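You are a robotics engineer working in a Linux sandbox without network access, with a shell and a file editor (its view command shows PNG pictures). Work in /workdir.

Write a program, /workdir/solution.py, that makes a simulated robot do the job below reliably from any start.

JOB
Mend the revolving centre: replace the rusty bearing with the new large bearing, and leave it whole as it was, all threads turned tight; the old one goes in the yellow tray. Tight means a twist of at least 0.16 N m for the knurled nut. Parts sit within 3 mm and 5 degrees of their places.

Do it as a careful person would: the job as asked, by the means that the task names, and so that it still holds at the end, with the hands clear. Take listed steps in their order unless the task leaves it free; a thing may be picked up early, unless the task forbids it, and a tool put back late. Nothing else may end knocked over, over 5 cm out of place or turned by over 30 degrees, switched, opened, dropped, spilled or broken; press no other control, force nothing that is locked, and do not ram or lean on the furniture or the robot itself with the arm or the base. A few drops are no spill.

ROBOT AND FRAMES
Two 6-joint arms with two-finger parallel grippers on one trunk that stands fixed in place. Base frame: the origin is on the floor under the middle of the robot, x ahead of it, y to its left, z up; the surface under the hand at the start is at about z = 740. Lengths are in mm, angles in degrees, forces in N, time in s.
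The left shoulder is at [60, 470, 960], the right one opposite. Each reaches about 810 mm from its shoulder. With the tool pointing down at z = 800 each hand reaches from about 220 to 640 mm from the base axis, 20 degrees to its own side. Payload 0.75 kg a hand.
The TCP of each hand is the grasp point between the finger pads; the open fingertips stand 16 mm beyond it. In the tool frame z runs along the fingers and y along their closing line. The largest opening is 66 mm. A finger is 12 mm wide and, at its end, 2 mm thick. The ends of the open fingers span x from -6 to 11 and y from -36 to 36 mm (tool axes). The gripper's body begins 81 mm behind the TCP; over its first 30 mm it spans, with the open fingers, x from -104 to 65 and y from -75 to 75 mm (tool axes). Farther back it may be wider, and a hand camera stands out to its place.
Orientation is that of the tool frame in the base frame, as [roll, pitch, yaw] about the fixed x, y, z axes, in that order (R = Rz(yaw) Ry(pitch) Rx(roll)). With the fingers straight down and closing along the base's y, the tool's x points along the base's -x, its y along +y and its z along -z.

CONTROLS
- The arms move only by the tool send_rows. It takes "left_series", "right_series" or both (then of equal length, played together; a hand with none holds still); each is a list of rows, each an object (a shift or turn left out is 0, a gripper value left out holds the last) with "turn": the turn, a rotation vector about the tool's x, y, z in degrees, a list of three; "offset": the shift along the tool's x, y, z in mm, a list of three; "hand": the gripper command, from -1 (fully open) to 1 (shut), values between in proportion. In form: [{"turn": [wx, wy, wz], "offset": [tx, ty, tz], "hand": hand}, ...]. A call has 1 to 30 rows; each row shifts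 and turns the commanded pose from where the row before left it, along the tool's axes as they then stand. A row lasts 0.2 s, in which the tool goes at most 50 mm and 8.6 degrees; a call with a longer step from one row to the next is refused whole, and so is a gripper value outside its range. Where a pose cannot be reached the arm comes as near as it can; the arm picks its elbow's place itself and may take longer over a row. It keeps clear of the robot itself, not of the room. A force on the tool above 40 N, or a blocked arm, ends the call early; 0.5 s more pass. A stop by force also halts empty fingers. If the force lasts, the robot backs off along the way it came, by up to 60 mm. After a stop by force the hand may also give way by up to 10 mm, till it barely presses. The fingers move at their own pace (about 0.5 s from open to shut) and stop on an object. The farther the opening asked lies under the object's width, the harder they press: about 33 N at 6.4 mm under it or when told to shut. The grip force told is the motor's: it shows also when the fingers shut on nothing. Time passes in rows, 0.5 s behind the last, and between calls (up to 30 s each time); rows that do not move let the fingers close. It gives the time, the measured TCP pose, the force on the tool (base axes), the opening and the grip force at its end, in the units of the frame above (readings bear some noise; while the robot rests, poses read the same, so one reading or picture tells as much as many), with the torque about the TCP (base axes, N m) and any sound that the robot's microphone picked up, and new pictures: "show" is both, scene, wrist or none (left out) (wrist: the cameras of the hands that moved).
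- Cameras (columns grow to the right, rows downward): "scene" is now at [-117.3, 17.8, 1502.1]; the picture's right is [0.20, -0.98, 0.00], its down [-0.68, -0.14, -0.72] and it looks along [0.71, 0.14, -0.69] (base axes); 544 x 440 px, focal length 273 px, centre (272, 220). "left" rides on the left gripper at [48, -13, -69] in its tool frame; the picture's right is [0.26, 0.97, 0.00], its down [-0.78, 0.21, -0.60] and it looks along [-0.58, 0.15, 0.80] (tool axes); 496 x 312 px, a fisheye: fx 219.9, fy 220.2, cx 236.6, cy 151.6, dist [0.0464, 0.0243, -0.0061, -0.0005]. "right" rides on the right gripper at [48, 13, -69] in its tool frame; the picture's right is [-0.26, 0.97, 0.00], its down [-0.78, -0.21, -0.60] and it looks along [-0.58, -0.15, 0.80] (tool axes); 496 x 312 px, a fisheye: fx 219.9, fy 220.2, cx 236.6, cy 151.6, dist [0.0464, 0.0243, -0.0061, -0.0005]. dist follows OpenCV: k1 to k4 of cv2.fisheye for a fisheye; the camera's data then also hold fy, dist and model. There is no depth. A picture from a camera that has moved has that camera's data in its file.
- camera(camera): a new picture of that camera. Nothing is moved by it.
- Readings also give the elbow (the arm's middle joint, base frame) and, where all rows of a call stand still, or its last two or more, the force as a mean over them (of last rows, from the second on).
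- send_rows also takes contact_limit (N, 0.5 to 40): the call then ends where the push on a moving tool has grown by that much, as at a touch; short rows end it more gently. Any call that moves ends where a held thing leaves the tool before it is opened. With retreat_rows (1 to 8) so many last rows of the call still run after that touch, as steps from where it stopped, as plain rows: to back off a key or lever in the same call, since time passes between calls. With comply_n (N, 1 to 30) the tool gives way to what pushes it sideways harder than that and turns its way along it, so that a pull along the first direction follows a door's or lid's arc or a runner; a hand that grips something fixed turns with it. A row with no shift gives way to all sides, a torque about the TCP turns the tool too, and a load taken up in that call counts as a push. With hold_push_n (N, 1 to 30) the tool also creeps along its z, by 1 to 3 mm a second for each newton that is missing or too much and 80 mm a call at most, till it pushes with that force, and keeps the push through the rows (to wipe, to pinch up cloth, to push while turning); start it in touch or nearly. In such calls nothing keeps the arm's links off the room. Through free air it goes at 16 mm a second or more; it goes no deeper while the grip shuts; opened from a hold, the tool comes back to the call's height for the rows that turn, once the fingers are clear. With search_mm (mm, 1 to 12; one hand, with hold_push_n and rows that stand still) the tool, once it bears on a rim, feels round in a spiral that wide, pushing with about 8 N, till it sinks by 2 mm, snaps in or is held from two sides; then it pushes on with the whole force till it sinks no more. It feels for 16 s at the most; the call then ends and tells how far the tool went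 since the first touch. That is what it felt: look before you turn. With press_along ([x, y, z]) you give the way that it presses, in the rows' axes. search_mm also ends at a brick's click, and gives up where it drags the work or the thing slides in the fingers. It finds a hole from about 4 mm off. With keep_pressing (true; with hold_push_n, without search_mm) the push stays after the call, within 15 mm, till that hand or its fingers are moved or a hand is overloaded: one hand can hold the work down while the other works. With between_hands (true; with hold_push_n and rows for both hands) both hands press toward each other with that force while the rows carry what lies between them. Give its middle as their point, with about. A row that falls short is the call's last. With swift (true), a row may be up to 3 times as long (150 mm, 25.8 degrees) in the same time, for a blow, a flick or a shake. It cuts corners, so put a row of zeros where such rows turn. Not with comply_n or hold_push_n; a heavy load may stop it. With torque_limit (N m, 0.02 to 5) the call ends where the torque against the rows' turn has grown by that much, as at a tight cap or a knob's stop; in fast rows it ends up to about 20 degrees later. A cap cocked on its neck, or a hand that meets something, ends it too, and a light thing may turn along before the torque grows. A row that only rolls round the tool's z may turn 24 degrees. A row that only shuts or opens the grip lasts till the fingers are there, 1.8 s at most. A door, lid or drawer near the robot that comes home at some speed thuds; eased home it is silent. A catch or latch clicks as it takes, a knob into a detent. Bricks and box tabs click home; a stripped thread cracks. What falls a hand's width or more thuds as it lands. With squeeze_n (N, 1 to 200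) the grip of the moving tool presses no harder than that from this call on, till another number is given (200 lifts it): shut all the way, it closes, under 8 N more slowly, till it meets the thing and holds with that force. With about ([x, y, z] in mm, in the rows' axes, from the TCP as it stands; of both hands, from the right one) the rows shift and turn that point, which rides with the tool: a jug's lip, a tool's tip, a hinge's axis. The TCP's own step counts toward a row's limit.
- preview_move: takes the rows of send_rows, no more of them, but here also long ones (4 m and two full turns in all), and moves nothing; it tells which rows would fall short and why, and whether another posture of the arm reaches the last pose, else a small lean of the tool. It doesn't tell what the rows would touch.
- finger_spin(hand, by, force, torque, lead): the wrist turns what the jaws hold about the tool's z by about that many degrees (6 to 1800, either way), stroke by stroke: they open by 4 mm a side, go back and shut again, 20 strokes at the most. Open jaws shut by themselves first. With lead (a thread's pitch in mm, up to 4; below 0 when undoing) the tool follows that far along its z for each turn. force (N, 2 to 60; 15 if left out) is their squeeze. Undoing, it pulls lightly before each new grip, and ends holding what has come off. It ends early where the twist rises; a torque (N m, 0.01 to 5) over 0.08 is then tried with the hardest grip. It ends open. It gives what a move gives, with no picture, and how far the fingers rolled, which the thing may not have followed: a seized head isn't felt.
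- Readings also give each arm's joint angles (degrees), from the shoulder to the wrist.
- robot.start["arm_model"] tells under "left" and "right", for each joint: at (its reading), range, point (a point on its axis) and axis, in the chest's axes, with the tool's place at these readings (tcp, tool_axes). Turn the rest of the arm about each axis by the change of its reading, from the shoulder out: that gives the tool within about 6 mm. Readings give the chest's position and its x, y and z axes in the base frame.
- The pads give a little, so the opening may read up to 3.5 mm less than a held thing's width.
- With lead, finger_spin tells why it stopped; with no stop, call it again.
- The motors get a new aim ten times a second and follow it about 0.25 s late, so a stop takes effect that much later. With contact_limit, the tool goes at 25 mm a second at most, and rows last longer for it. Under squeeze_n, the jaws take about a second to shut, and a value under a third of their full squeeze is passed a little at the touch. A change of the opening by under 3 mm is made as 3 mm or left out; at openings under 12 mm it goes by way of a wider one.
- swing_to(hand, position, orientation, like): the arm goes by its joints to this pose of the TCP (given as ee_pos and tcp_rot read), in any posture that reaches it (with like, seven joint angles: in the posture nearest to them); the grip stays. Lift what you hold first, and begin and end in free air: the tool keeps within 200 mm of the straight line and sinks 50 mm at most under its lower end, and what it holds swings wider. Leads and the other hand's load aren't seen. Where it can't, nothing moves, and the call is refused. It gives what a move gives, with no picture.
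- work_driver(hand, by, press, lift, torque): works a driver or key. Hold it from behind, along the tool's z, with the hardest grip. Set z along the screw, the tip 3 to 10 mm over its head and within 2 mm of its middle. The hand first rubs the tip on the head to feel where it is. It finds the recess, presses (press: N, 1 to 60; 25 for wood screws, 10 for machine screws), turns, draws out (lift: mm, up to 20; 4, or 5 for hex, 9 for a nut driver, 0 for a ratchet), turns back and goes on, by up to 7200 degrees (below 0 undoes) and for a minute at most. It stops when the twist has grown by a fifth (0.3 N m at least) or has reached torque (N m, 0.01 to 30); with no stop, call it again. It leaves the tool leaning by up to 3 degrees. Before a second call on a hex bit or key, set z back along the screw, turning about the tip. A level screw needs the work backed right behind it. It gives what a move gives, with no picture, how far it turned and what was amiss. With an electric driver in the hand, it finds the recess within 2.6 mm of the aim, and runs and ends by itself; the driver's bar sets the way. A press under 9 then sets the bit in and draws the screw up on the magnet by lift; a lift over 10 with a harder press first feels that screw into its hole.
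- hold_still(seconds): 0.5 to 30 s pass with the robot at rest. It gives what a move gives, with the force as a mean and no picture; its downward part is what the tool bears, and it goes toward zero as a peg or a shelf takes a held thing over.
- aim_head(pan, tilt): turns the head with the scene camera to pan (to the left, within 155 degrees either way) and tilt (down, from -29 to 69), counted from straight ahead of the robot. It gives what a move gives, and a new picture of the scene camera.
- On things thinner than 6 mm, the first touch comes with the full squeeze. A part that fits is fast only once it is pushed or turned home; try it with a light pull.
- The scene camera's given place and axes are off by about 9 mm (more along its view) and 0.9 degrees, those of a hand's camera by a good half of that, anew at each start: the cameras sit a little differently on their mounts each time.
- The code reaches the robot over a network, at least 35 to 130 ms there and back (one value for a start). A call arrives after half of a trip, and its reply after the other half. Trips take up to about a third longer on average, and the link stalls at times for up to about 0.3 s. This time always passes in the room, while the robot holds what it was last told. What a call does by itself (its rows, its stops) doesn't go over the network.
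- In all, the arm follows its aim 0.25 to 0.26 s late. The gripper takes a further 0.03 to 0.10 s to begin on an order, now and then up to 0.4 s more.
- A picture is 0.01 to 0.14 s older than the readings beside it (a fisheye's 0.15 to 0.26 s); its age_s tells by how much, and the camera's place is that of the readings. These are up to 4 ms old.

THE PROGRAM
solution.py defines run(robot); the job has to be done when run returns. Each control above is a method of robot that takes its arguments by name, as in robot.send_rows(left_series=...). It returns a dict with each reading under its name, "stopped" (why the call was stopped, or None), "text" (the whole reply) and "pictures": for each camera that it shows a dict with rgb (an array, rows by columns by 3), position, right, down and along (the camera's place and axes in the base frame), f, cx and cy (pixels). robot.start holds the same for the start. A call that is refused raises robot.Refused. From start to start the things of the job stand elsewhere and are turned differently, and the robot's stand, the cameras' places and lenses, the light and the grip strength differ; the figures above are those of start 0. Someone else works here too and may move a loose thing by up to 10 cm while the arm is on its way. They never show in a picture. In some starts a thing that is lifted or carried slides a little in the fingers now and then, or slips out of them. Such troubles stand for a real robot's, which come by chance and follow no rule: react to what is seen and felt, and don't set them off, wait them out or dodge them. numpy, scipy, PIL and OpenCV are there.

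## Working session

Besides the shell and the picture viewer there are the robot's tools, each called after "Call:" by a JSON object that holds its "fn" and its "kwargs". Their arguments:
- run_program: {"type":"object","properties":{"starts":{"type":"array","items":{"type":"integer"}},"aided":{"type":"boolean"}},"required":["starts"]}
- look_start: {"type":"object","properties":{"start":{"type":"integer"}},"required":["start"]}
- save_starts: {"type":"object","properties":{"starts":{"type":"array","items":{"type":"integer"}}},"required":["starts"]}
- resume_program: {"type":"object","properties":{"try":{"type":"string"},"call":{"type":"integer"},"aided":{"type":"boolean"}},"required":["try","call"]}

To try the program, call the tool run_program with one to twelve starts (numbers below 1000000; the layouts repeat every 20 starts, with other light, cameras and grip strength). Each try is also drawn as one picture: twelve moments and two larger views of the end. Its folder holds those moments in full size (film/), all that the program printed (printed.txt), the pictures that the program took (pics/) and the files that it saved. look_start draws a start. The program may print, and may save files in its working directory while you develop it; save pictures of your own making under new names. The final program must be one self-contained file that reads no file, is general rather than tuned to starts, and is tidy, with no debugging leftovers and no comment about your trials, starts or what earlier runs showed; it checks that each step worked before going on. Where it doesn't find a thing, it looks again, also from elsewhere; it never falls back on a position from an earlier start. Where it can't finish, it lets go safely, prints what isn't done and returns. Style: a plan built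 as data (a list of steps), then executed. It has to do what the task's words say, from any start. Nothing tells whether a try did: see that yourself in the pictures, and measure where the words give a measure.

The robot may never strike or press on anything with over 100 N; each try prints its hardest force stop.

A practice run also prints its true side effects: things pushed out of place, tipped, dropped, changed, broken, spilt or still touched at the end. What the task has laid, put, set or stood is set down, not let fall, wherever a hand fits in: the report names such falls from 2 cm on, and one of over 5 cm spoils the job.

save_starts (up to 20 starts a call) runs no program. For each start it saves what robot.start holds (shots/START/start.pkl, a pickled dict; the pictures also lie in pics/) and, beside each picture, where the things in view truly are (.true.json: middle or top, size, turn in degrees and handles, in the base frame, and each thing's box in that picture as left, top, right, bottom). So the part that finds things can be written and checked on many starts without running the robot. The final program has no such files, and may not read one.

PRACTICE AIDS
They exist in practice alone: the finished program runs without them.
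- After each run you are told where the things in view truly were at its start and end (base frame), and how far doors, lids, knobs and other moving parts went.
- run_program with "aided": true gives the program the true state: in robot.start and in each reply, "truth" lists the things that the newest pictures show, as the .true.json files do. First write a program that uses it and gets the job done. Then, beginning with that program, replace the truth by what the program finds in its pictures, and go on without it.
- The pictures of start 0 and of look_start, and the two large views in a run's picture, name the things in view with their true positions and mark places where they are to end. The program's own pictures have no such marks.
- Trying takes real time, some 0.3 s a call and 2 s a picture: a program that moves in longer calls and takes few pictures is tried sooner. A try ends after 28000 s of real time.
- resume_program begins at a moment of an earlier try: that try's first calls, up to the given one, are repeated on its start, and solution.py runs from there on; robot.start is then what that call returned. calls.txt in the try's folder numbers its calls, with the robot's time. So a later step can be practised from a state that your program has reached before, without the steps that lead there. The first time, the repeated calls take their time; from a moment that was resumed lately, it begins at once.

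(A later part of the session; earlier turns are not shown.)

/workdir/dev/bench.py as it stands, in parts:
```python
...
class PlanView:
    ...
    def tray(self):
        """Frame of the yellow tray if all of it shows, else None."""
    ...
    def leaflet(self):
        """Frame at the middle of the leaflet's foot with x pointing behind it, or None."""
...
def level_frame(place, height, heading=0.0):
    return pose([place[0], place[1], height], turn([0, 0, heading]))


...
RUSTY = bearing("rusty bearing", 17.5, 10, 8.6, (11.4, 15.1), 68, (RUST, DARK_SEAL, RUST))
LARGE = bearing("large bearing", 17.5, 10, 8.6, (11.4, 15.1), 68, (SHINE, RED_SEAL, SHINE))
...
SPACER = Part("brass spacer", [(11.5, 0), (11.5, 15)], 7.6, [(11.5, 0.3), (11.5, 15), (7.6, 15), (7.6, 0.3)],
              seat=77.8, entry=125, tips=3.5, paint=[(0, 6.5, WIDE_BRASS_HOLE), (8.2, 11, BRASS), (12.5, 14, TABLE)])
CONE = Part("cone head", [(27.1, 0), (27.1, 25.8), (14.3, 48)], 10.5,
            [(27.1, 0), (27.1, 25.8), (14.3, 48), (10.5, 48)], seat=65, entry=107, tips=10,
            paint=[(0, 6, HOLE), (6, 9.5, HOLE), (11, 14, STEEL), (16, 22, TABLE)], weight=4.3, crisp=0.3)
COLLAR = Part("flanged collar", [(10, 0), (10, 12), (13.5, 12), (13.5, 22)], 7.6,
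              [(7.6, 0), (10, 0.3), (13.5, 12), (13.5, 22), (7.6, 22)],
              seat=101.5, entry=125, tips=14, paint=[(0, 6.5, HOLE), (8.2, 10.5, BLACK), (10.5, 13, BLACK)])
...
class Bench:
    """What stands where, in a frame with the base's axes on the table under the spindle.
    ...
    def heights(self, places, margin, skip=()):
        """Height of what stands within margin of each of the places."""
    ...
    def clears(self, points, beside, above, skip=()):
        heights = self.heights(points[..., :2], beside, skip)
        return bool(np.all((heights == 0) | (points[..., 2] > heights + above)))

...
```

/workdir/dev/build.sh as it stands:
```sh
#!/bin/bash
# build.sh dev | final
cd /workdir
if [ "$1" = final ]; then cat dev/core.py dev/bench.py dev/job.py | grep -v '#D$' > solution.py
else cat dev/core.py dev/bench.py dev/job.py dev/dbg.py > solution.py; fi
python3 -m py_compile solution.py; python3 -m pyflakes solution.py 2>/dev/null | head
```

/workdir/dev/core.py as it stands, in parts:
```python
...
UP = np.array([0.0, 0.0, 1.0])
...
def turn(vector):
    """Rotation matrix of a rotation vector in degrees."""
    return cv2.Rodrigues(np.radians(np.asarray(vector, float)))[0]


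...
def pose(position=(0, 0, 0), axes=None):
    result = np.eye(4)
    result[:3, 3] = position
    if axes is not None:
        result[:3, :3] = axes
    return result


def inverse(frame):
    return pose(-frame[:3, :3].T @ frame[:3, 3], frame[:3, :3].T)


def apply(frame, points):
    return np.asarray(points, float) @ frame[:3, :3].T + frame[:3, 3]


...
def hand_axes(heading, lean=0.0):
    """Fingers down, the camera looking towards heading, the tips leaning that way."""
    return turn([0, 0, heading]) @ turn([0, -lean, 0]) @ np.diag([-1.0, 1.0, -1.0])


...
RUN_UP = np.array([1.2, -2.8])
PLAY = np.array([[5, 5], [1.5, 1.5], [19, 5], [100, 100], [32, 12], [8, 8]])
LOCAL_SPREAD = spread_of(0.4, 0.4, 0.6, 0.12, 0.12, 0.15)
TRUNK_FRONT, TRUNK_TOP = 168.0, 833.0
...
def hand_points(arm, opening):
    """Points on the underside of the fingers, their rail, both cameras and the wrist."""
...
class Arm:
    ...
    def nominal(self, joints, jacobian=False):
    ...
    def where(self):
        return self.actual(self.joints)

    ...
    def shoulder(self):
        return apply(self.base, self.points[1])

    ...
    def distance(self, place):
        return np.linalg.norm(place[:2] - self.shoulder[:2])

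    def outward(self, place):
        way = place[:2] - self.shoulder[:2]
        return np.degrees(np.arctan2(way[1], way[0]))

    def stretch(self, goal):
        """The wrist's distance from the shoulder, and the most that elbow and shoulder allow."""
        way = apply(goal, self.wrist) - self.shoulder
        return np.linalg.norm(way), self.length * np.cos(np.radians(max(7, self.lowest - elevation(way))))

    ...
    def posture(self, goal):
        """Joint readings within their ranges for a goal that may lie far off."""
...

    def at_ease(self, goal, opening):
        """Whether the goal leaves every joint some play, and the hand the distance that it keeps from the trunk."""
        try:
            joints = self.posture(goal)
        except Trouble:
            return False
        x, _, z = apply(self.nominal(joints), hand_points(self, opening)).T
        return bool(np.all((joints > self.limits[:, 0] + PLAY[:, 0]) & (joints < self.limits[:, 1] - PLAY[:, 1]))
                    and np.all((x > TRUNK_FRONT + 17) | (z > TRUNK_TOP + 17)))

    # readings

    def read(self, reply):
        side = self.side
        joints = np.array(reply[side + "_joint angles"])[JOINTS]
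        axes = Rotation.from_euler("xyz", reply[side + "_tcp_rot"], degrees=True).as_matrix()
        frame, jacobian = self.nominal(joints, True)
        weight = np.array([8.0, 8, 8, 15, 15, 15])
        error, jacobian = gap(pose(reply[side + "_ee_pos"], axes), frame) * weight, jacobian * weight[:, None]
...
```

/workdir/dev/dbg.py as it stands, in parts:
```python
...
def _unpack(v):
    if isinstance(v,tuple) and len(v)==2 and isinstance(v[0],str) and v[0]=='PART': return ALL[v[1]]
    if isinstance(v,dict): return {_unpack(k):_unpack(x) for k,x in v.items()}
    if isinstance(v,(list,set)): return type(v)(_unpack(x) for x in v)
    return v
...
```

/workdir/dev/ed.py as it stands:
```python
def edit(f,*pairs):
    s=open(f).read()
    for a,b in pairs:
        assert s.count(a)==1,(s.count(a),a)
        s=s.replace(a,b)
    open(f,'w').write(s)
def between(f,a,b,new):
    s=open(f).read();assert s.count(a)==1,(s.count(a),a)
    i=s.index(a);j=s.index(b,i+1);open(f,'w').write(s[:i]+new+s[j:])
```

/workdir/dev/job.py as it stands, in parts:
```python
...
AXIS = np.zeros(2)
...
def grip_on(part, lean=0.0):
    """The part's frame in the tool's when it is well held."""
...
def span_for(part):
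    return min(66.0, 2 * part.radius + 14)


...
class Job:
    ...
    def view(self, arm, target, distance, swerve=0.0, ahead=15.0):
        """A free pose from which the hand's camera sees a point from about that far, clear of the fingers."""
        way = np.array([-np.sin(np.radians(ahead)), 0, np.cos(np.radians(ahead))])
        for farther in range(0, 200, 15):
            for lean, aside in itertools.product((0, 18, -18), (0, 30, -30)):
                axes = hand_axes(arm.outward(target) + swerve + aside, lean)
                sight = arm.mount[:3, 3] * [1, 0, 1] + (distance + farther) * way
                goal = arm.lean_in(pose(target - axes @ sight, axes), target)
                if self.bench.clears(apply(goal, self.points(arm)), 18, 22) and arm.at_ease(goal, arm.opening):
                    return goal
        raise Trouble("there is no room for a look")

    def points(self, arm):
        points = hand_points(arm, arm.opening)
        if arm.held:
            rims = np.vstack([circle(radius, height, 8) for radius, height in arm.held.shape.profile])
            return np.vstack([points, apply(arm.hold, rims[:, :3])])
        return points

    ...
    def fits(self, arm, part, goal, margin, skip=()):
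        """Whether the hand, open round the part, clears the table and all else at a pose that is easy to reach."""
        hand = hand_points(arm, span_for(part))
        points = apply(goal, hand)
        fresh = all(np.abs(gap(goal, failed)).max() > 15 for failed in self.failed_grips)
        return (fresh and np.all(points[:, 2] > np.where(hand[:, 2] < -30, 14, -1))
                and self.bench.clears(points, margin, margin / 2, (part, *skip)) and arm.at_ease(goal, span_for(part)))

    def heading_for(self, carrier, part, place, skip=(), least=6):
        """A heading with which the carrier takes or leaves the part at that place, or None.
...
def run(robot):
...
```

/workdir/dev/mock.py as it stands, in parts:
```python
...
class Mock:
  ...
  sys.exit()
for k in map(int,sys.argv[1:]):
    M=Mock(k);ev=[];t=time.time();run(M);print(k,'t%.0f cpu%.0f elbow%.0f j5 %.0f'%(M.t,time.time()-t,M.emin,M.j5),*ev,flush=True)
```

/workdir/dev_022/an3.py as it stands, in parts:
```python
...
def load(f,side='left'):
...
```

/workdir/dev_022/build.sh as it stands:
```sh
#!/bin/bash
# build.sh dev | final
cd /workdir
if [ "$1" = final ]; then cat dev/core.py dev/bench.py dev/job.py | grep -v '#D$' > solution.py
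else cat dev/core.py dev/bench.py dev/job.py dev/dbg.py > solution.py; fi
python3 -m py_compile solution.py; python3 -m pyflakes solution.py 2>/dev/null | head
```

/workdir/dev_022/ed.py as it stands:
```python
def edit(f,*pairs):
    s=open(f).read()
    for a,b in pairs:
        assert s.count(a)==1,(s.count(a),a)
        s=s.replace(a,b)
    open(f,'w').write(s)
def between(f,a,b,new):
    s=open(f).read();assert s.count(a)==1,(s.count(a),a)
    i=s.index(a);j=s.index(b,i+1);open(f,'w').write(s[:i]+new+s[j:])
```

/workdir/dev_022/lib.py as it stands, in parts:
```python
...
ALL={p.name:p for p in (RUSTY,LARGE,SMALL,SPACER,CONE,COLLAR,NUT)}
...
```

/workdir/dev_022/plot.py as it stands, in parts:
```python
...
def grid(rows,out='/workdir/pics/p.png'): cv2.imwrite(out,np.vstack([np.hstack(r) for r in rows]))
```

```bash
cd /workdir && awk '/GRIP knurled/{f=1} f' runs/033_start145/log.txt | grep -v 'settle' | cut -c1-160 | sed -n 8,60p; python3 - <<'E'
import pickle
for s in (145,141,144):
    d=pickle.load(open('/workdir/runs/033_start%d/log.pkl'%s,'rb'))
    L=[(n,k.get('camera'),[t['name'][:7] for t in r.get('truth') or []]) for n,name,k,r in d['log'] if r.get('pictures')]
    print(s,len(L));[print('  ',x) for x in (L[-12:] if s!=144 else L[-2:])]
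E
```

```text
   v71 call 504 t952
    scan knurled nut 0.30 0.74 [-71.9 111.9  -0.2] [-71. 112.   0.] t180
   v72 call 508 t956
    again knurled nut 0.87 [ 0.3 -0.1 -0.2  0.3 -0.1 -0. ] [-71.7 111.6  -0.4] [-71. 112.   0.] t180
  picked knurled nut left lean 0 op 26.8 [ 1.2  0.  18.8]
   v73 call 515 t970
    held 0.80 [ 0.7  0.2 -0.4 -0.  -0.8 -0. ] truth [  2.  -1. 160.] t179 est [  2.3  -0.7 159.3] hold [-0.7  0.2  1.2]
    start [  0.1  -0.3 132.7] [-1. -0. -0.] 26.8
   v74 call 527 t991
    held 0.84 [ 0.2  0.1 -0.   0.  -1.2  0. ] truth [  0.   0. 133.] t180 est [ -0.4   0.1 132.6] hold [0.1 0.1 0.3]
    turn 240 [ -0.6  -0.2 131.7] 26.8 [ 1. -1.  6.] M 0.08 j6 -120.6 False
   v75 call 538 t1008
    held 0.82 [ 0.2  0.1 -0.1 -0.1 -1.4 -0. ] truth [  0.   0. 132.] t180 est [ -0.3   0.3 131.6] hold [-0.4  0.1  1. ]
    turn 240 [ -0.7  -0.4 130.5] 26.8 [-2.  1.  0.] M 0.08 j6 -119.9 False
   v76 call 548 t1024
    held 0.83 [ 0.1  0.1  0.1 -0.1 -1.2 -0. ] truth [  0.   0. 131.] t180 est [ -0.4   0.2 130.6] hold [ 0.1  0.1 -0.1]
    turn 240 [ -0.6  -0.1 129.6] 26.7 [-2.  0. -1.] M 0.04 j6 -120.0 False
   v77 call 557 t1037
    held 0.83 [ 0.1  0.1  0.1 -0.  -1.3 -0. ] truth [  0.   0. 130.] t180 est [ -0.2   0.  129.7] hold [-0.7  0.1  0.1]
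    turn 240 [ -0.7  -0.1 128.7] 26.6 [ 0. -0. -2.] M 0.1 j6 -120.1 False
   v78 call 566 t1050
    held 0.84 [ 0.3  0.1 -0.   0.1 -1.4  0. ] truth [  0.   0. 129.] t180 est [ -0.2   0.4 128.7] hold [-0.1  0.1 -0.3]
    turn 240 [ -0.6  -0.2 127.7] 26.2 [-0. -1. -1.] M 0.05 j6 -120.1 False
   v79 call 576 t1066
    held 0.84 [ 0.4  0.1 -0.3  0.  -1.6  0. ] truth [  0.   0. 128.] t180 est [ -0.3   0.4 127.4] hold [-0.8  0.1  0.2]
    turn 240 [ -0.7  -0.5 126.5] 26.2 [-4.  4. -3.] M 0.08 j6 -119.9 False
   v80 call 585 t1079
    held 0.85 [ 0.2  0.1 -0.2  0.  -1.7  0. ] truth [  0.   0. 127.] t180 est [ -0.5   0.3 126.4] hold [-0.9  0.1 -0. ]
    turn 240 [ -0.9  -0.3 125.2] 26.2 [ 3. -3.  6.] M 0.1 j6 -120.4 False
   v81 call 595 t1094
    held 0.81 [ 0.2  0.1  0.2  0.1 -1.6  0. ] truth [  0.   0. 126.] t180 est [ -0.3   0.2 125.4] hold [ 0.1  0.1 -1.2]
    turn 240 [ -0.9  -0.3 124.4] 26.4 [-0.  1. -1.] M 0.1 j6 -120.2 False
   v82 call 604 t1111
    held 0.92 [-0.   0.1  0.3 -0.1 -0.8 -0. ] truth [  0.   0. 125.] t180 est [ -0.4   0.1 124.7] hold [-0.4  0.1 -0.5]
    STOP stopped in row 30 (left hand): the torque grew by the amount asked; the commanded pose is now the measured one [-4.  4. -4.]
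    turn 240 [ -0.6  -0.2 123.6] 26.2 [-4.  4. -4.] M -0.03 j6 -120.1 True
    turn 4 [ -0.7  -0.1 123.5] 26.2 [ 4. -4.  5.] M 0.27 j6 -122.9 False
    turn 4 [ -0.5  -0.2 123.4] 26.2 [ 2. -3.  4.] M 0.33 j6 -126.8 False
    turn 4 [ -0.6  -0.3 123.4] 26.2 [ 2. -3.  4.] M 0.38 j6 -130.5 False
    turn 4 [ -0.6  -0.1 123.4] 26.2 [ 2. -2.  3.] M 0.47 j6 -134.5 False
   v83 call 617 t1136
    on spindle knurled nut 0.91 0.10 [  0.1  -0.1 122.8] None
END t1141
145 85
   (508, 'left', ['large b', 'cone he', 'flanged', 'knurled', 'rusty b', 'scrap t', 'yellow ', 'leaflet'])
   (515, 'left', ['large b', 'cone he', 'flanged', 'knurled', 'rusty b', 'scrap t', 'leaflet', 'yellow '])
   (527, 'left', ['large b', 'cone he', 'flanged', 'knurled', 'rusty b', 'scrap t', 'leaflet', 'yellow '])
   (538, 'left', ['large b', 'cone he', 'flanged', 'knurled', 'rusty b', 'scrap t', 'leaflet', 'yellow '])
   (548, 'left', ['large b', 'cone he', 'flanged', 'knurled', 'rusty b', 'scrap t', 'leaflet', 'yellow '])
   (557, 'left', ['large b', 'cone he', 'flanged', 'knurled', 'rusty b', 'scrap t', 'leaflet', 'yellow '])
   (566, 'left', ['large b', 'cone he', 'flanged', 'knurled', 'rusty b', 'scrap t', 'leaflet', 'yellow '])
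   (576, 'left', ['large b', 'cone he', 'flanged', 'knurled', 'rusty b', 'scrap t', 'leaflet', 'yellow '])
   (585, 'left', ['large b', 'cone he', 'flanged', 'knurled', 'rusty b', 'scrap t', 'leaflet', 'yellow '])
   (595, 'left', ['large b', 'cone he', 'flanged', 'knurled', 'rusty b', 'scrap t', 'leaflet', 'yellow '])
   (604, 'left', ['large b', 'cone he', 'flanged', 'knurled', 'rusty b', 'scrap t', 'leaflet', 'yellow '])
   (617, 'left', [])
141 54
   (260, 'left', [])
   (263, 'left', [])
   (266, 'left', [])
   (269, 'left', [])
   (274, 'left', [])
   (277, 'left', [])
   (280, 'left', [])
   (283, 'left', [])
   (288, 'left', [])
   (291, 'left', [])
   (294, 'left', [])
   (297, 'left', [])
144 74
   (541, 'left', ['large b', 'small b', 'cone he', 'flanged', 'knurled', 'rusty b', 'scrap t', 'yellow ', 'leaflet'])
   (554, 'left', ['large b', 'small b', 'cone he', 'flanged', 'knurled', 'rusty b', 'scrap t', 'yellow ', 'leaflet'])
```

```bash
cd /workdir && cat dev/lib.py && cat > dev/an11.py <<'E'
exec(open('/workdir/dev/lib.py').read())
d=pickle.load(open('/workdir/runs/033_start141/log.pkl','rb'))
class Rb: start=d['start']
job=Job(Rb);m=d['marks'][6]
job.bench=Bench.__new__(Bench);job.bench.__dict__.update(_unpack(m['bench']))
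by={a.side:a for a in job.arms}
for x in m['arms']: by[x['side']].__dict__.update(_unpack(x))
job.worker=job.busy=by['left'];job.bench.stack={}
place=np.array([186.5,-177]);job.bench.places[RUSTY]=place
print('leaflet',job.bench.leaflet[:2,3]+job.bench.frame[:2,3],'wrist',by['left'].wrist,by['left'].length,by['left'].lowest,by['left'].limits)
for arm in job.arms:
    print(arm.side,arm.distance(place))
    for lean in (30,40,45,48,50,55,60):
        g=level_frame(place,0,arm.outward(place))@inverse(grip_on(RUSTY,min(lean,49.9)))
        if lean>=50: g=level_frame(place,0,arm.outward(place))@pose(11*UP,hand_axes(0,lean))@inverse(pose([5,0,12]))
        h=hand_points(arm,49);p=apply(g,h)
        print('  ',lean,np.round(arm.stretch(g)),'lowest body %.0f'%p[h[:,2]<-30,2].min(),'tips %.1f'%p[h[:,2]>=-30,2].min(),job.bench.clears(p,6,3,(RUSTY,)),arm.at_ease(g,49))
E
python3 dev/an11.py
```

```text
import pickle,sys,glob,os,numpy as np,cv2
src=''.join(open('/workdir/dev/%s.py'%n).read() for n in ('core','bench','job'))
def say(*a): pass
FITS=[]
exec(src)
np.set_printoptions(precision=2,suppress=True,linewidth=170)
ALL={p.name:p for p in (RUSTY,LARGE,SMALL,SPACER,CONE,COLLAR,NUT)}
def load(run):
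    d=pickle.load(open('/workdir/runs/%s/log.pkl'%run,'rb'));by={n:r for n,name,k,r in d['log']}
    out=[]
    for i,s in enumerate(d['shots']):
        s=dict(s);s['v']=i+1;s['pic']=Picture(by[s['n']]['pictures'][s['side']]);s['run']=run
        cam_in_tool=inverse(s['tool'])@s['cam'];s['screens']=[(Fingers(s['opening']),inverse(cam_in_tool))]
        if s['held']: s['screens'].append((ALL[s['held']].outline,inverse(cam_in_tool)@s['hold']))
        s['true']={n:(np.array(t['centre'])-[d['C'][0],d['C'][1],740+ALL[n].height/2],t['tilt']) for n,t in s['truth'].items() if n in ALL}
        out.append(s)
    return d,outTraceback (most recent call last):
  File "/workdir/dev/an11.py", line 5, in <module>
    job.bench=Bench.__new__(Bench);job.bench.__dict__.update(_unpack(m['bench']))
                                                             ^^^^^^^
NameError: name '_unpack' is not defined
```

```bash
cd /workdir && cat >> dev/lib.py <<'E'
def _unpack(v):
    if isinstance(v,tuple) and len(v)==2 and isinstance(v[0],str) and v[0]=='PART': return ALL[v[1]]
    if isinstance(v,dict): return {_unpack(k):_unpack(x) for k,x in v.items()}
    if isinstance(v,(list,set)): return type(v)(_unpack(x) for x in v)
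    return v
E
python3 dev/an11.py
```

```text
leaflet [662.66 263.4 ] wrist [  -0.11   -0.05 -199.74] 605.8714950214962 10.765910454060247 [[-175.  175.]
 [-104.   70.]
 [   2.  178.]
 [-175.  175.]
 [   0.  126.]
 [-175.  175.]]
left 780.02893543035
   30 [678. 590.] lowest body 46 tips 1.9 False False
   40 [649. 585.] lowest body 38 tips 2.8 False False
   45 [636. 582.] lowest body 33 tips 3.3 False False
   48 [629. 580.] lowest body 28 tips 3.6 False False
   50 [625. 579.] lowest body 25 tips 4.6 False False
   55 [615. 574.] lowest body 15 tips 4.6 False False
   60 [608. 568.] lowest body 6 tips 4.7 False False
right 757.572676381613
   30 [656. 590.] lowest body 46 tips 1.9 True False
   40 [627. 585.] lowest body 38 tips 2.8 True False
   45 [614. 582.] lowest body 33 tips 3.3 True False
   48 [607. 580.] lowest body 28 tips 3.6 True False
   50 [603. 578.] lowest body 25 tips 4.6 True False
   55 [593. 573.] lowest body 15 tips 4.6 True False
   60 [585. 568.] lowest body 6 tips 4.7 True False
```

```bash
cd /workdir && python3 - <<'E'
import sys;sys.path.insert(0,'/workdir/dev')
from ed import *
edit('/workdir/dev/mock.py',("for k in map(int,sys.argv[1:]):\n","""if sys.argv[1:2]==['synth']:
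  import io,contextlib
  for seed in range(int(sys.argv[2]),int(sys.argv[3])):
    rng=np.random.default_rng(seed);info=[]
    def binit(s,p):
        b0(s,p)
        while True:
            c=np.array([rng.choice([430,480,530]),rng.choice(range(-110,241,50))],float)
            if min(np.linalg.norm(c-[60,470]),np.linalg.norm(c-[60,-470]))<592: break
        s.frame=pose([*c,740]);s.trunk=168-c[0];s.plate=level_frame(AXIS,0,rng.uniform(-6,6))
        s.leaflet=level_frame([rng.uniform(135,185),rng.uniform(-100,130)],0,rng.uniform(-15,15))
        s.grid=[420,0]-c+np.dstack(np.meshgrid(*[4.*np.arange(-120,121)]*2,indexing='ij'));s.places={}
        edge=c[1]-rng.uniform(430,560);g=s.grid+c
        while True:
            s.tray=level_frame([rng.uniform(-155,125),rng.uniform(-340,-60)],0,rng.uniform(0,180));t=s.tray[:2,3]+c
            pts=apply(s.tray,[[x,y,0] for x in(-65,0,65) for y in(-50,0,50)])[:,:2]
            if (s.heights(pts,12,['tray'])==0).all() and t[0]>320 and min(np.linalg.norm(t-[60,470]),np.linalg.norm(t-[60,-470]))<680: break
        while True:
            l=turn([0,0,rng.uniform(0,360)])[:2,0]*rng.uniform(65,155)
            if s.heights(l,23)==0 and l[0]<92 and min(np.linalg.norm(l+c-[60,470]),np.linalg.norm(l+c-[60,-470]))<680: break
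        s.places[LARGE]=l
        bare=(g[...,0]>215)&(g[...,1]>edge)&(s.heights(s.grid,3)==0)&~((s.grid[...,0]>0)&(s.grid[...,0]<110)&(np.abs(s.grid[...,1])<40))
        s.room=4*cv2.distanceTransform(np.pad(bare.astype(np.uint8),1),cv2.DIST_L2,5)[1:-1,1:-1]
        info[:]=[c,(l+c).round(),t.round()]
    Bench.__init__=binit
    M=Mock(20+seed%20);ev=[];t=time.time();out=io.StringIO()
    try:
        with contextlib.redirect_stdout(out): run(M)
    except AssertionError as e: print('ASSERT',str(e)[:150])
    o=out.getvalue().strip().split('\\n')
    print(seed,*info,'t%.0f cpu%.0f'%(M.t,time.time()-t),'OK' if o==[''] else 'FAIL '+o[0]+'|'+o[-1][:60]+' '+' '.join(ev),flush=True)
  sys.exit()
for k in map(int,sys.argv[1:]):
"""))
E
(timeout 550 python3 dev/mock.py synth 0 45 > /tmp/m1.txt 2>&1 & timeout 550 python3 dev/mock.py synth 45 90 > /tmp/m2.txt 2>&1; wait); cat /tmp/m1.txt /tmp/m2.txt | grep -c OK; cat /tmp/m1.txt /tmp/m2.txt | grep -v OK | cut -c1-330 | head -30
```

```text
80
21 [430. 190.] [357.  54.] [ 394. -119.] t1143 cpu101 FAIL mount: no hand gets at the brass spacer|not done: put back the brass spacer; put back the small bear knu>l[-122   50] fla>l[-74 114] con>l[-122  -30] sma>l[-10 130] bra>l[-58 178] rus>l[-154 -142] PICK rus r lean0 j45 [-0. 70.] rus>r[ -36 -309] PICK bra l lean3 j45 [ 5. 
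32 [430. -10.] [312. -97.] [ 404. -261.] t792 cpu11 FAIL remove: something is in the way of the cone head|remove: something is in the way of the cone head knu>r[ -42 -118] fla>r[-154 -150] con>r[  86 -134] con>r[  86 -214] sma>r[-154  -22] bra>r[-138 -214] rus>r[ -26 -251]
35 [430. -10.] [495.   8.] [ 549. -250.] t416 cpu30 FAIL mount: no hand gets at the large bearing|not done: fit the new large bearing; put back the brass spac knu>r[ -74 -118] fla>r[ -10 -134] con>r[-154 -102] sma>r[-106 -182] bra>r[ -42 -198] rus>r[ 119 -240]
39 [430.  90.] [440. 175.] [489. -65.] t1120 cpu44 FAIL mount: no hand gets at the brass spacer|not done: put back the brass spacer; put back the small bear knu>l[-90 102] fla>l[-122   38] con>l[-42 166] sma>l[-170  102] bra>l[-122  166] rus>l[-122  -58] PICK rus r lean0 j45 [-0. 69.] rus>r[  59 -155] PICK bra l lean3 j45 [ 5. 3
49 [430. -10.] [516.  95.] [ 379. -149.] t844 cpu9 FAIL remove: something is in the way of the cone head|remove: something is in the way of the cone head knu>r[-170 -118] fla>r[-122 -230] con>r[  86 -134] con>r[ -42 -262] sma>r[  54 -230] bra>r[-154  -54] rus>r[ -51 -139] PICK lar l lean0 j45 [-0. 80.] lar>l[-138   26]
65 [ 430. -110.] [ 331. -108.] [ 353. -438.] t1139 cpu57 FAIL mount: no hand gets at the brass spacer|not done: put back the brass spacer; put back the small bear knu>r[-106  -82] fla>r[ -58 -130] con>r[  22 -130] sma>r[-170  -50] bra>r[-122 -146] rus>r[   6 -210] PICK rus r lean6 j45 [-0. 36.] rus>r[ -77 -328] PICK bra r lean3 
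75 [480. -60.] [557. -49.] [ 329. -284.] t425 cpu24 FAIL mount: no hand gets at the large bearing|not done: fit the new large bearing; put back the brass spac knu>r[-108  -84] fla>r[ -60 -132] con>r[-188  -52] sma>r[   4 -148] bra>r[   4 -212] rus>r[  68 -180] PICK rus r lean3 j45 [-0. 60.] rus>r[-151 -224]
77 [430. 190.] [464.  61.] [ 499. -125.] t1146 cpu96 FAIL mount: no hand gets at the brass spacer|not done: put back the brass spacer; put back the small bear knu>l[-122   50] fla>l[-74 114] con>l[-122  -30] sma>l[-10 130] bra>l[-58 178] rus>l[-154 -142] PICK rus r lean0 j45 [-0. 70.] rus>r[  69 -315] PICK bra l lean3 j45 [ 5. 3
```

```bash
cd /workdir && cat > dev/an12.py <<'E'
exec(open('/workdir/dev/an11.py').read().split("place=np.array")[0])
arm=by['left']
for part in (SPACER,CONE,COLLAR,RUSTY):
  for lean in (0,9,21):
    out=[]
    for dist in (260,280,300,320,330,340,350,360):
        place=arm.shoulder[:2]+dist*np.array([.95,-.312])
        g=level_frame(place,0,arm.outward(place))@inverse(grip_on(part,lean))
        try: out.append('%d:%.0f'%(dist,arm.posture(g)[4]))
        except Trouble: out.append('%d:-'%dist)
    print(part.name,lean,*out)
E
python3 dev/an12.py
```

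```text
brass spacer 0 260:20 280:23 300:25 320:27 330:28 340:30 350:31 360:32
brass spacer 9 260:7 280:9 300:12 320:14 330:15 340:16 350:18 360:19
brass spacer 21 260:- 280:- 300:- 320:- 330:- 340:- 350:- 360:-
cone head 0 260:22 280:24 300:26 320:28 330:29 340:31 350:32 360:33
cone head 9 260:9 280:11 300:13 320:15 330:16 340:18 350:19 360:20
cone head 21 260:- 280:- 300:- 320:- 330:- 340:- 350:- 360:1
flanged collar 0 260:23 280:25 300:27 320:29 330:30 340:31 350:32 360:34
flanged collar 9 260:10 280:12 300:14 320:16 330:17 340:18 350:19 360:21
flanged collar 21 260:- 280:- 300:- 320:- 330:- 340:- 350:1 360:2
rusty bearing 0 260:20 280:22 300:24 320:27 330:28 340:29 350:30 360:32
rusty bearing 9 260:7 280:9 300:11 320:14 330:15 340:16 350:17 360:18
rusty bearing 21 260:- 280:- 300:- 320:- 330:- 340:- 350:- 360:-
```

```bash
cd /workdir && python3 - <<'E'
import sys;sys.path.insert(0,'/workdir/dev')
from ed import *
C,B,J='/workdir/dev/core.py','/workdir/dev/bench.py','/workdir/dev/job.py'
between(C,'    def at_ease(self','    # readings','''    def at_ease(self, goal, opening, margin):
        """Whether every joint has some play at the goal, and the hand the distance that it keeps from the trunk."""
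        try:
            joints = self.posture(goal)
        except Trouble:
            return False
        low, high = self.limits[:, 0] + PLAY[:, 0] + margin / 8, self.limits[:, 1] - PLAY[:, 1]
        x, _, z = apply(self.nominal(joints), hand_points(self, opening)).T
        off_trunk = np.maximum(x - TRUNK_FRONT, z - TRUNK_TOP).min()
        return bool(np.all((low < joints) & (joints < high)) and off_trunk > 15 + margin / 3)

''')
edit(C,('[19, 5], [100, 100], [32, 12]','[18, 5], [100, 100], [31, 12]'))
edit(J,('18, 22) and arm.at_ease(goal, arm.opening):','18, 22) and arm.at_ease(goal, arm.opening, 8):'),
('''        return (fresh and np.all(points[:, 2] > np.where(hand[:, 2] < -30, 14, -1))
                and self.bench.clears(points, margin, margin / 2, (part, *skip)) and arm.at_ease(goal, span_for(part)))
''','''        return (fresh and np.all(points[:, 2] > np.where(hand[:, 2] < -30, 14, -1))
                and self.bench.clears(points, margin, margin / 2, (part, *skip))
                and arm.at_ease(goal, span_for(part), margin))
'''))
E
bash dev/build.sh dev; (timeout 560 python3 dev/mock.py synth 0 50 > /tmp/m1.txt 2>&1 & timeout 560 python3 dev/mock.py synth 50 100 > /tmp/m2.txt 2>&1; wait); cat /tmp/m1.txt /tmp/m2.txt | grep -c OK; cat /tmp/m1.txt /tmp/m2.txt | grep -v OK | cut -c1-330 | head -30
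```

```text
96
32 [430. -10.] [312. -97.] [ 404. -261.] t792 cpu9 FAIL remove: something is in the way of the cone head|remove: something is in the way of the cone head knu>r[ -42 -118] fla>r[-154 -150] con>r[  86 -134] con>r[  86 -214] sma>r[-154  -22] bra>r[-138 -214] rus>r[ -26 -251]
35 [430. -10.] [495.   8.] [ 549. -250.] t416 cpu28 FAIL mount: no hand gets at the large bearing|not done: fit the new large bearing; put back the brass spac knu>r[ -74 -118] fla>r[ -10 -134] con>r[-154 -102] sma>r[-106 -182] bra>r[ -42 -198] rus>r[ 119 -240]
49 [430. -10.] [516.  95.] [ 379. -149.] t854 cpu8 FAIL remove: something is in the way of the cone head|remove: something is in the way of the cone head knu>r[-170 -118] fla>r[-122 -230] con>r[  86 -134] con>r[ -42 -262] sma>r[  54 -230] bra>r[-154  -54] rus>r[ -51 -139] PICK lar l lean0 j45 [-0. 80.] lar>l[-138   26]
75 [480. -60.] [557. -49.] [ 329. -284.] t425 cpu22 FAIL mount: no hand gets at the large bearing|not done: fit the new large bearing; put back the brass spac knu>r[-108  -84] fla>r[ -60 -132] con>r[-188  -52] sma>r[   4 -148] bra>r[   4 -212] rus>r[  68 -180] PICK rus r lean3 j45 [-0. 60.] rus>r[-151 -224]
```

```bash
cd /workdir; (timeout 560 python3 dev/mock.py $(seq 20 39) > /tmp/m1.txt 2>&1 & (timeout 280 python3 dev/mock.py moved 20 22 29 31 36 ; timeout 280 python3 dev/mock.py fall 21 32) > /tmp/m2.txt 2>&1; wait); grep -c 'rus>' /tmp/m1.txt; grep -v '^[0-9]* t' /tmp/m1.txt | head; cut -c1-150 /tmp/m2.txt
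```

```text
20
20 bad 0
22 lar [558. -62.] [  80. -154.] cpu6 FAIL no hand gets at the large bearing
22 bad 1
29 bra [ 192. -137.] [-230. -129.] cpu14 FAIL no hand gets at the brass spacer
29 bad 1
31 bad 0
36 bad 0
21 fla 180 [-67. 186.] cpu1 PICK fla l lean140 j45 [-55.  51.] fla>l[-62 112] PICK fla l lean50 j45 [30. 80.] fla>l[-62 112]
21 fla 90 [-87. 152.] cpu1 PICK fla l lean90 j45 [15. 42.] fla>l[-62 112] PICK fla l lean50 j45 [18. 92.] fla>l[-62 112]
21 fla 90 [-107.  141.] cpu1 PICK fla l lean90 j45 [-0. 38.] fla>l[-62 112] PICK fla l lean50 j45 [18. 92.] fla>l[-62 112]
21 knu 90 [-80. -42.] cpu0 FAIL no hand gets at the fallen knurled nut
21 fla 180 [-135.   -7.] cpu8 PICK fla l lean140 j45 [64. 44.] fla>l[-110   64] PICK fla l lean50 j45 [37. 70.] fla>l[-110   64]
21 fla 90 [-118.   56.] cpu4 PICK fla l lean50 j45 [22. 89.] fla>l[-110   64]
21 fla 90 [ 32. 123.] cpu9 PICK fla l lean90 j45 [-0. 55.] fla>l[-110   64] PICK fla l lean50 j45 [37. 70.] fla>l[-110   64]
21 knu 90 [-119.  -35.] cpu1 PICK knu l lean90 j45 [11. 43.] knu>l[-62 112] PICK knu l lean50 j45 [18. 92.] knu>l[-62 112]
32 fla 180 [-66. -48.] cpu2 PICK fla l lean180 j45 [-0. 61.] fla>l[-60 112] PICK fla l lean140 j45 [ 16. 101.] fla>l[-60 112] PICK fla l lean50 j45 [3
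32 fla 90 [-9. 92.] cpu1 PICK fla l lean100 j45 [28. 53.] fla>l[-60 112] PICK fla l lean50 j45 [ 15. 104.] fla>l[-60 112]
32 fla 90 [-171.   68.] cpu1 PICK fla l lean90 j45 [-0. 40.] fla>l[-60 112] PICK fla l lean50 j45 [ 15. 104.] fla>l[-60 112]
32 knu 90 [-166.  100.] cpu1 PICK knu l lean50 j45 [-10.  89.] knu>l[-124   48]
32 fla 180 [-68. 131.] cpu1 PICK fla l lean140 j45 [-53.  54.] fla>l[-92 112] PICK fla l lean50 j45 [30. 81.] fla>l[-92 112]
32 fla 90 [  0. 111.] cpu1 PICK fla l lean90 j45 [ 5. 73.] fla>l[-92 112] PICK fla l lean50 j45 [ -0. 103.] fla>l[-92 112]
32 fla 90 [-138.  145.] cpu1 PICK fla l lean50 j45 [43. 60.] fla>l[-92 112]
32 knu 90 [-162.  159.] cpu1 PICK knu l lean50 j45 [-13.  84.] knu>l[-124   48]
```

```bash
cd /workdir && bash dev/build.sh final && wc -l solution.py && grep -nE 'say\(|FITS|shot\(|truth|open\(|pickle|#D|checkpoint|scores' solution.py; grep -n '#' solution.py | cut -c1-140; awk 'length>120' solution.py | wc -l; cp solution.py dev/final_034.py
```

```text
1912 solution.py
23:# ---------------------------------------------------------------- geometry
93:# ---------------------------------------------------------------- pictures
131:# ---------------------------------------------------------------- edge models
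266:# ---------------------------------------------------------------- fitting models to a picture
406:# ---------------------------------------------------------------- one arm
447:        self.limits[4, 0] = 0  # the wrist never passes through its straight posture
473:    # kinematics
587:    # readings
613:    # learning from pictures
660:    # moving
777:# ---------------------------------------------------------------- colours seen from above
779:# Colours relative to the table's: log of red over blue, of green over both, and of brightness.
901:# ---------------------------------------------------------------- the things of the job
1053:# ---------------------------------------------------------------- the job
1063:# Twists as the wrist reads them, with about 0.1 N m of its own friction: a tight nut, and one that is at its stop.
1066:# Ways in which a fallen part may rest: the headings to try, and how loosely they hold.
1109:    # seeing
1344:    # moving about
1391:    # holding
1433:    # choosing arms and spots; a carrier is an arm with the lean of its hand
1499:    # on the table
1605:    # on the spindle
1689:    # the nut
1769:    # steps
0
```

Call:
{"fn": "run_program", "kwargs": {"starts": [200,201,202,203,204,205,206,207,208,209,210,211]}}

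```text
start 200: the program ran to its end; ended at 1111 s after 596 calls; force stops 0; side effects: none; picture: runs/034_start200/film.png
truly, at the start (base frame, mm): large bearing middle [541.0, 14.0, 745.0], turned 93.0 degrees; cone head middle [530.0, 140.0, 829.0], turned -90.0 degrees; flanged collar middle [530.0, 140.0, 852.0], turned -90.0 degrees; knurled nut middle [530.0, 140.0, 871.0], turned -90.0 degrees; scrap tray top [451.0, -113.0, 744.0], turned -55.0 degrees; yellow tray middle [451.0, -113.0, 752.0], turned -55.0 degrees; leaflet middle [713.0, 226.0, 873.0], turned -96.0 degrees
truly, at the end (base frame, mm): cone head middle [530.0, 140.0, 830.0], turned -91.0 degrees; flanged collar middle [530.0, 140.0, 853.0], turned -90.0 degrees; knurled nut middle [530.0, 140.0, 871.0], turned 8.0 degrees; rusty bearing middle [453.0, -112.0, 749.0], turned -137.0 degrees; scrap tray top [452.0, -112.0, 744.0], turned -55.0 degrees

start 201: the program ran to its end; ended at 1150 s after 606 calls; force stops 0; side effects: none; picture: runs/034_start201/film.png
truly, at the start (base frame, mm): large bearing middle [531.0, 57.0, 745.0], turned 49.0 degrees; cone head middle [480.0, 140.0, 829.0], turned -90.0 degrees; flanged collar middle [480.0, 140.0, 852.0], turned -90.0 degrees; knurled nut middle [480.0, 140.0, 871.0], turned -90.0 degrees; scrap tray top [386.0, 19.0, 744.0], turned -157.0 degrees; yellow tray middle [386.0, 19.0, 752.0], turned -157.0 degrees
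truly, at the end (base frame, mm): cone head middle [480.0, 140.0, 830.0], turned -93.0 degrees; flanged collar middle [480.0, 140.0, 853.0], turned -92.0 degrees; knurled nut middle [480.0, 140.0, 871.0], turned -121.0 degrees; rusty bearing middle [390.0, 17.0, 749.0], turned -107.0 degrees; scrap tray top [386.0, 19.0, 744.0], turned -157.0 degrees
fasten: the knurled nut is no longer where it was
fasten: the knurled nut has left the fingers
fasten: the knurled nut has left the fingers

start 202: the program ran to its end; ended at 992 s after 529 calls; force stops 0; side effects: none; picture: runs/034_start202/film.png
truly, at the start (base frame, mm): large bearing middle [568.0, 30.0, 745.0], turned -21.0 degrees; cone head middle [480.0, 90.0, 829.0], turned -90.0 degrees; flanged collar middle [480.0, 90.0, 852.0], turned -90.0 degrees; knurled nut middle [480.0, 90.0, 871.0], turned -90.0 degrees; scrap tray top [342.0, 26.0, 744.0], turned -27.0 degrees; yellow tray middle [342.0, 26.0, 752.0], turned -27.0 degrees
truly, at the end (base frame, mm): cone head middle [480.0, 90.0, 830.0], turned -91.0 degrees; flanged collar middle [480.0, 90.0, 853.0], turned -91.0 degrees; knurled nut middle [480.0, 90.0, 871.0], turned 152.0 degrees; rusty bearing middle [343.0, 25.0, 749.0], turned -106.0 degrees; scrap tray top [342.0, 25.0, 744.0], turned -27.0 degrees

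start 203: the program ran to its end; ended at 1169 s after 617 calls; force stops 0; side effects: none; picture: runs/034_start203/film.png
truly, at the start (base frame, mm): large bearing middle [481.0, 33.0, 745.0], turned -147.0 degrees; cone head middle [480.0, 140.0, 829.0], turned -90.0 degrees; flanged collar middle [480.0, 140.0, 852.0], turned -90.0 degrees; knurled nut middle [480.0, 140.0, 871.0], turned -90.0 degrees; scrap tray top [328.0, -17.0, 744.0], turned 9.0 degrees; yellow tray middle [328.0, -17.0, 752.0], turned 9.0 degrees
truly, at the end (base frame, mm): cone head middle [480.0, 140.0, 830.0], turned -91.0 degrees; flanged collar middle [480.0, 140.0, 853.0], turned -92.0 degrees; knurled nut middle [480.0, 140.0, 871.0], turned 122.0 degrees; rusty bearing middle [329.0, -19.0, 749.0], turned -115.0 degrees; scrap tray top [328.0, -18.0, 744.0], turned 9.0 degrees
fasten: the knurled nut is no longer where it was
fasten: the knurled nut is no longer where it was
fasten: the knurled nut is no longer where it was

start 204: the program ran to its end; ended at 1165 s after 594 calls; force stops 0; side effects: none; picture: runs/034_start204/film.png
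truly, at the start (base frame, mm): large bearing middle [364.0, 157.0, 745.0], turned -43.0 degrees; cone head middle [430.0, 140.0, 829.0], turned -90.0 degrees; flanged collar middle [430.0, 140.0, 852.0], turned -90.0 degrees; knurled nut middle [430.0, 140.0, 871.0], turned -90.0 degrees; scrap tray top [374.0, -47.0, 744.0], turned -109.0 degrees; yellow tray middle [374.0, -47.0, 752.0], turned -109.0 degrees
truly, at the end (base frame, mm): cone head middle [431.0, 140.0, 830.0], turned -95.0 degrees; flanged collar middle [430.0, 140.0, 853.0], turned -98.0 degrees; knurled nut middle [430.0, 140.0, 871.0], turned 76.0 degrees; rusty bearing middle [376.0, -45.0, 749.0], turned -127.0 degrees; scrap tray top [374.0, -47.0, 744.0], turned -109.0 degrees

start 205: the program ran to its end; ended at 1095 s after 581 calls; force stops 0; side effects: none; picture: runs/034_start205/film.png
truly, at the start (base frame, mm): large bearing middle [542.0, 17.0, 745.0], turned 157.0 degrees; cone head middle [480.0, 90.0, 829.0], turned -90.0 degrees; flanged collar middle [480.0, 90.0, 852.0], turned -90.0 degrees; knurled nut middle [480.0, 90.0, 871.0], turned -90.0 degrees; scrap tray top [333.0, -101.0, 744.0], turned 20.0 degrees; yellow tray middle [333.0, -101.0, 752.0], turned 20.0 degrees
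truly, at the end (base frame, mm): cone head middle [480.0, 90.0, 830.0], turned -90.0 degrees; flanged collar middle [480.0, 90.0, 853.0], turned -91.0 degrees; knurled nut middle [480.0, 90.0, 871.0], turned 30.0 degrees; rusty bearing middle [335.0, -99.0, 749.0], turned -119.0 degrees; scrap tray top [333.0, -100.0, 744.0], turned 20.0 degrees; yellow tray middle [333.0, -100.0, 752.0], turned 20.0 degrees

start 206: the program ran to its end; ended at 1071 s after 563 calls; force stops 0; side effects: none; picture: runs/034_start206/film.png
truly, at the start (base frame, mm): large bearing middle [373.0, 86.0, 745.0], turned -1.0 degrees; cone head middle [480.0, 90.0, 829.0], turned -90.0 degrees; knurled nut middle [480.0, 90.0, 871.0], turned -90.0 degrees; scrap tray top [494.0, -94.0, 744.0], turned -102.0 degrees; yellow tray middle [494.0, -94.0, 752.0], turned -102.0 degrees
truly, at the end (base frame, mm): cone head middle [480.0, 90.0, 830.0], turned -91.0 degrees; flanged collar middle [480.0, 90.0, 853.0], turned -91.0 degrees; knurled nut middle [480.0, 90.0, 871.0], turned 151.0 degrees; rusty bearing middle [499.0, -90.0, 749.0], turned -128.0 degrees; scrap tray top [495.0, -93.0, 744.0], turned -102.0 degrees

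start 207: the program ran to its end; ended at 1073 s after 583 calls; force stops 0; side effects: none; picture: runs/034_start207/film.png
truly, at the start (base frame, mm): large bearing middle [392.0, 117.0, 745.0], turned -49.0 degrees; cone head middle [480.0, 90.0, 829.0], turned -90.0 degrees; flanged collar middle [480.0, 90.0, 852.0], turned -90.0 degrees; knurled nut middle [480.0, 90.0, 871.0], turned -90.0 degrees; scrap tray top [367.0, -184.0, 744.0], turned -119.0 degrees; yellow tray middle [367.0, -184.0, 752.0], turned -119.0 degrees; leaflet middle [675.0, 174.0, 873.0], turned -81.0 degrees
truly, at the end (base frame, mm): cone head middle [480.0, 90.0, 830.0], turned -98.0 degrees; flanged collar middle [480.0, 90.0, 853.0], turned -93.0 degrees; knurled nut middle [480.0, 90.0, 871.0], turned 135.0 degrees; rusty bearing middle [369.0, -181.0, 749.0], turned -130.0 degrees; scrap tray top [368.0, -184.0, 744.0], turned -119.0 degrees; yellow tray middle [368.0, -184.0, 752.0], turned -119.0 degrees
mount: the brass spacer has shifted in the fingers

start 208: the program ran to its end; ended at 1006 s after 549 calls; force stops 0; side effects: none; picture: runs/034_start208/film.png
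truly, at the start (base frame, mm): large bearing middle [438.0, 102.0, 745.0], turned -23.0 degrees; cone head middle [430.0, 190.0, 829.0], turned -90.0 degrees; flanged collar middle [430.0, 190.0, 852.0], turned -90.0 degrees; knurled nut middle [430.0, 190.0, 871.0], turned -90.0 degrees; scrap tray top [409.0, -144.0, 744.0], turned -55.0 degrees; yellow tray middle [409.0, -144.0, 752.0], turned -55.0 degrees
truly, at the end (base frame, mm): cone head middle [430.0, 190.0, 829.0], turned -90.0 degrees; flanged collar middle [430.0, 190.0, 852.0], turned -92.0 degrees; knurled nut middle [430.0, 190.0, 871.0], turned 13.0 degrees; rusty bearing middle [411.0, -141.0, 749.0], turned -141.0 degrees; scrap tray top [409.0, -144.0, 744.0], turned -55.0 degrees; yellow tray middle [409.0, -144.0, 752.0], turned -55.0 degrees

start 209: the program ran to its end; ended at 1248 s after 661 calls; force stops 0; side effects: none; picture: runs/034_start209/film.png
truly, at the start (base frame, mm): large bearing middle [354.0, -43.0, 745.0], turned -97.0 degrees; cone head middle [430.0, -10.0, 829.0], turned -90.0 degrees; knurled nut middle [430.0, -10.0, 871.0], turned -90.0 degrees; scrap tray top [340.0, -328.0, 744.0], turned -106.0 degrees; yellow tray middle [340.0, -328.0, 752.0], turned -106.0 degrees
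truly, at the end (base frame, mm): large bearing middle [430.0, -10.0, 813.0], turned -29.0 degrees; cone head middle [430.0, -10.0, 830.0], turned -97.0 degrees; flanged collar middle [430.0, -10.0, 853.0], turned -123.0 degrees; knurled nut middle [430.0, -10.0, 871.0], turned 126.0 degrees; rusty bearing middle [350.0, -322.0, 749.0], turned 127.0 degrees; scrap tray top [340.0, -328.0, 744.0], turned -106.0 degrees; yellow tray middle [340.0, -328.0, 752.0], turned -106.0 degrees
remove: the knurled nut has left the fingers
mount: the flanged collar has left the fingers

start 210: the program ran to its end; ended at 1034 s after 565 calls; force stops 0; side effects: none; picture: runs/034_start210/film.png
truly, at the start (base frame, mm): large bearing middle [400.0, 28.0, 745.0], turned -73.0 degrees; cone head middle [430.0, 140.0, 829.0], turned -90.0 degrees; flanged collar middle [430.0, 140.0, 852.0], turned -90.0 degrees; knurled nut middle [430.0, 140.0, 871.0], turned -90.0 degrees; scrap tray top [445.0, -140.0, 744.0], turned -68.0 degrees; yellow tray middle [445.0, -140.0, 752.0], turned -68.0 degrees; leaflet middle [643.0, 29.0, 873.0], turned -89.0 degrees
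truly, at the end (base frame, mm): cone head middle [430.0, 140.0, 830.0], turned -90.0 degrees; flanged collar middle [430.0, 140.0, 853.0], turned -90.0 degrees; knurled nut middle [430.0, 140.0, 871.0], turned 153.0 degrees; rusty bearing middle [449.0, -137.0, 749.0], turned -143.0 degrees; scrap tray top [445.0, -140.0, 744.0], turned -68.0 degrees; yellow tray middle [445.0, -140.0, 752.0], turned -68.0 degrees
mount: the brass spacer has left the fingers

start 211: the program ran to its end; ended at 1176 s after 605 calls; force stops 0; side effects: none; picture: runs/034_start211/film.png
truly, at the start (base frame, mm): large bearing middle [444.0, -50.0, 745.0], turned 169.0 degrees; cone head middle [430.0, 40.0, 829.0], turned -90.0 degrees; flanged collar middle [430.0, 40.0, 852.0], turned -90.0 degrees; knurled nut middle [430.0, 40.0, 871.0], turned -90.0 degrees; scrap tray top [554.0, -212.0, 744.0], turned -119.0 degrees; yellow tray middle [554.0, -212.0, 752.0], turned -119.0 degrees; leaflet middle [645.0, 128.0, 873.0], turned -94.0 degrees
truly, at the end (base frame, mm): cone head middle [430.0, 40.0, 830.0], turned -90.0 degrees; flanged collar middle [430.0, 40.0, 853.0], turned -90.0 degrees; knurled nut middle [430.0, 40.0, 871.0], turned 7.0 degrees; rusty bearing middle [557.0, -210.0, 749.0], turned -139.0 degrees; scrap tray top [556.0, -212.0, 744.0], turned -119.0 degrees; yellow tray middle [556.0, -212.0, 752.0], turned -119.0 degrees
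```

```bash
cd /workdir; bash dev/build.sh dev; ls runs/034_start203 runs/034_start203/pics | tail -30 | tr '\n' ' '; cat runs/034_start203/printed.txt | head
```

```text
548_right.json 548_right.png 551_right.json 551_right.png 560_left.json 560_left.png 564_left.json 564_left.png 573_left.json 573_left.png 585_left.json 585_left.png 594_left.json 594_left.png 605_left.json 605_left.png 614_left.json 614_left.png 623_left.json 623_left.png 632_left.json 632_left.png 643_left.json 643_left.png 652_left.json 652_left.png 661_left.json 661_left.png 673_left.json 673_left.png fasten: the knurled nut is no longer where it was
fasten: the knurled nut is no longer where it was
fasten: the knurled nut is no longer where it was
```

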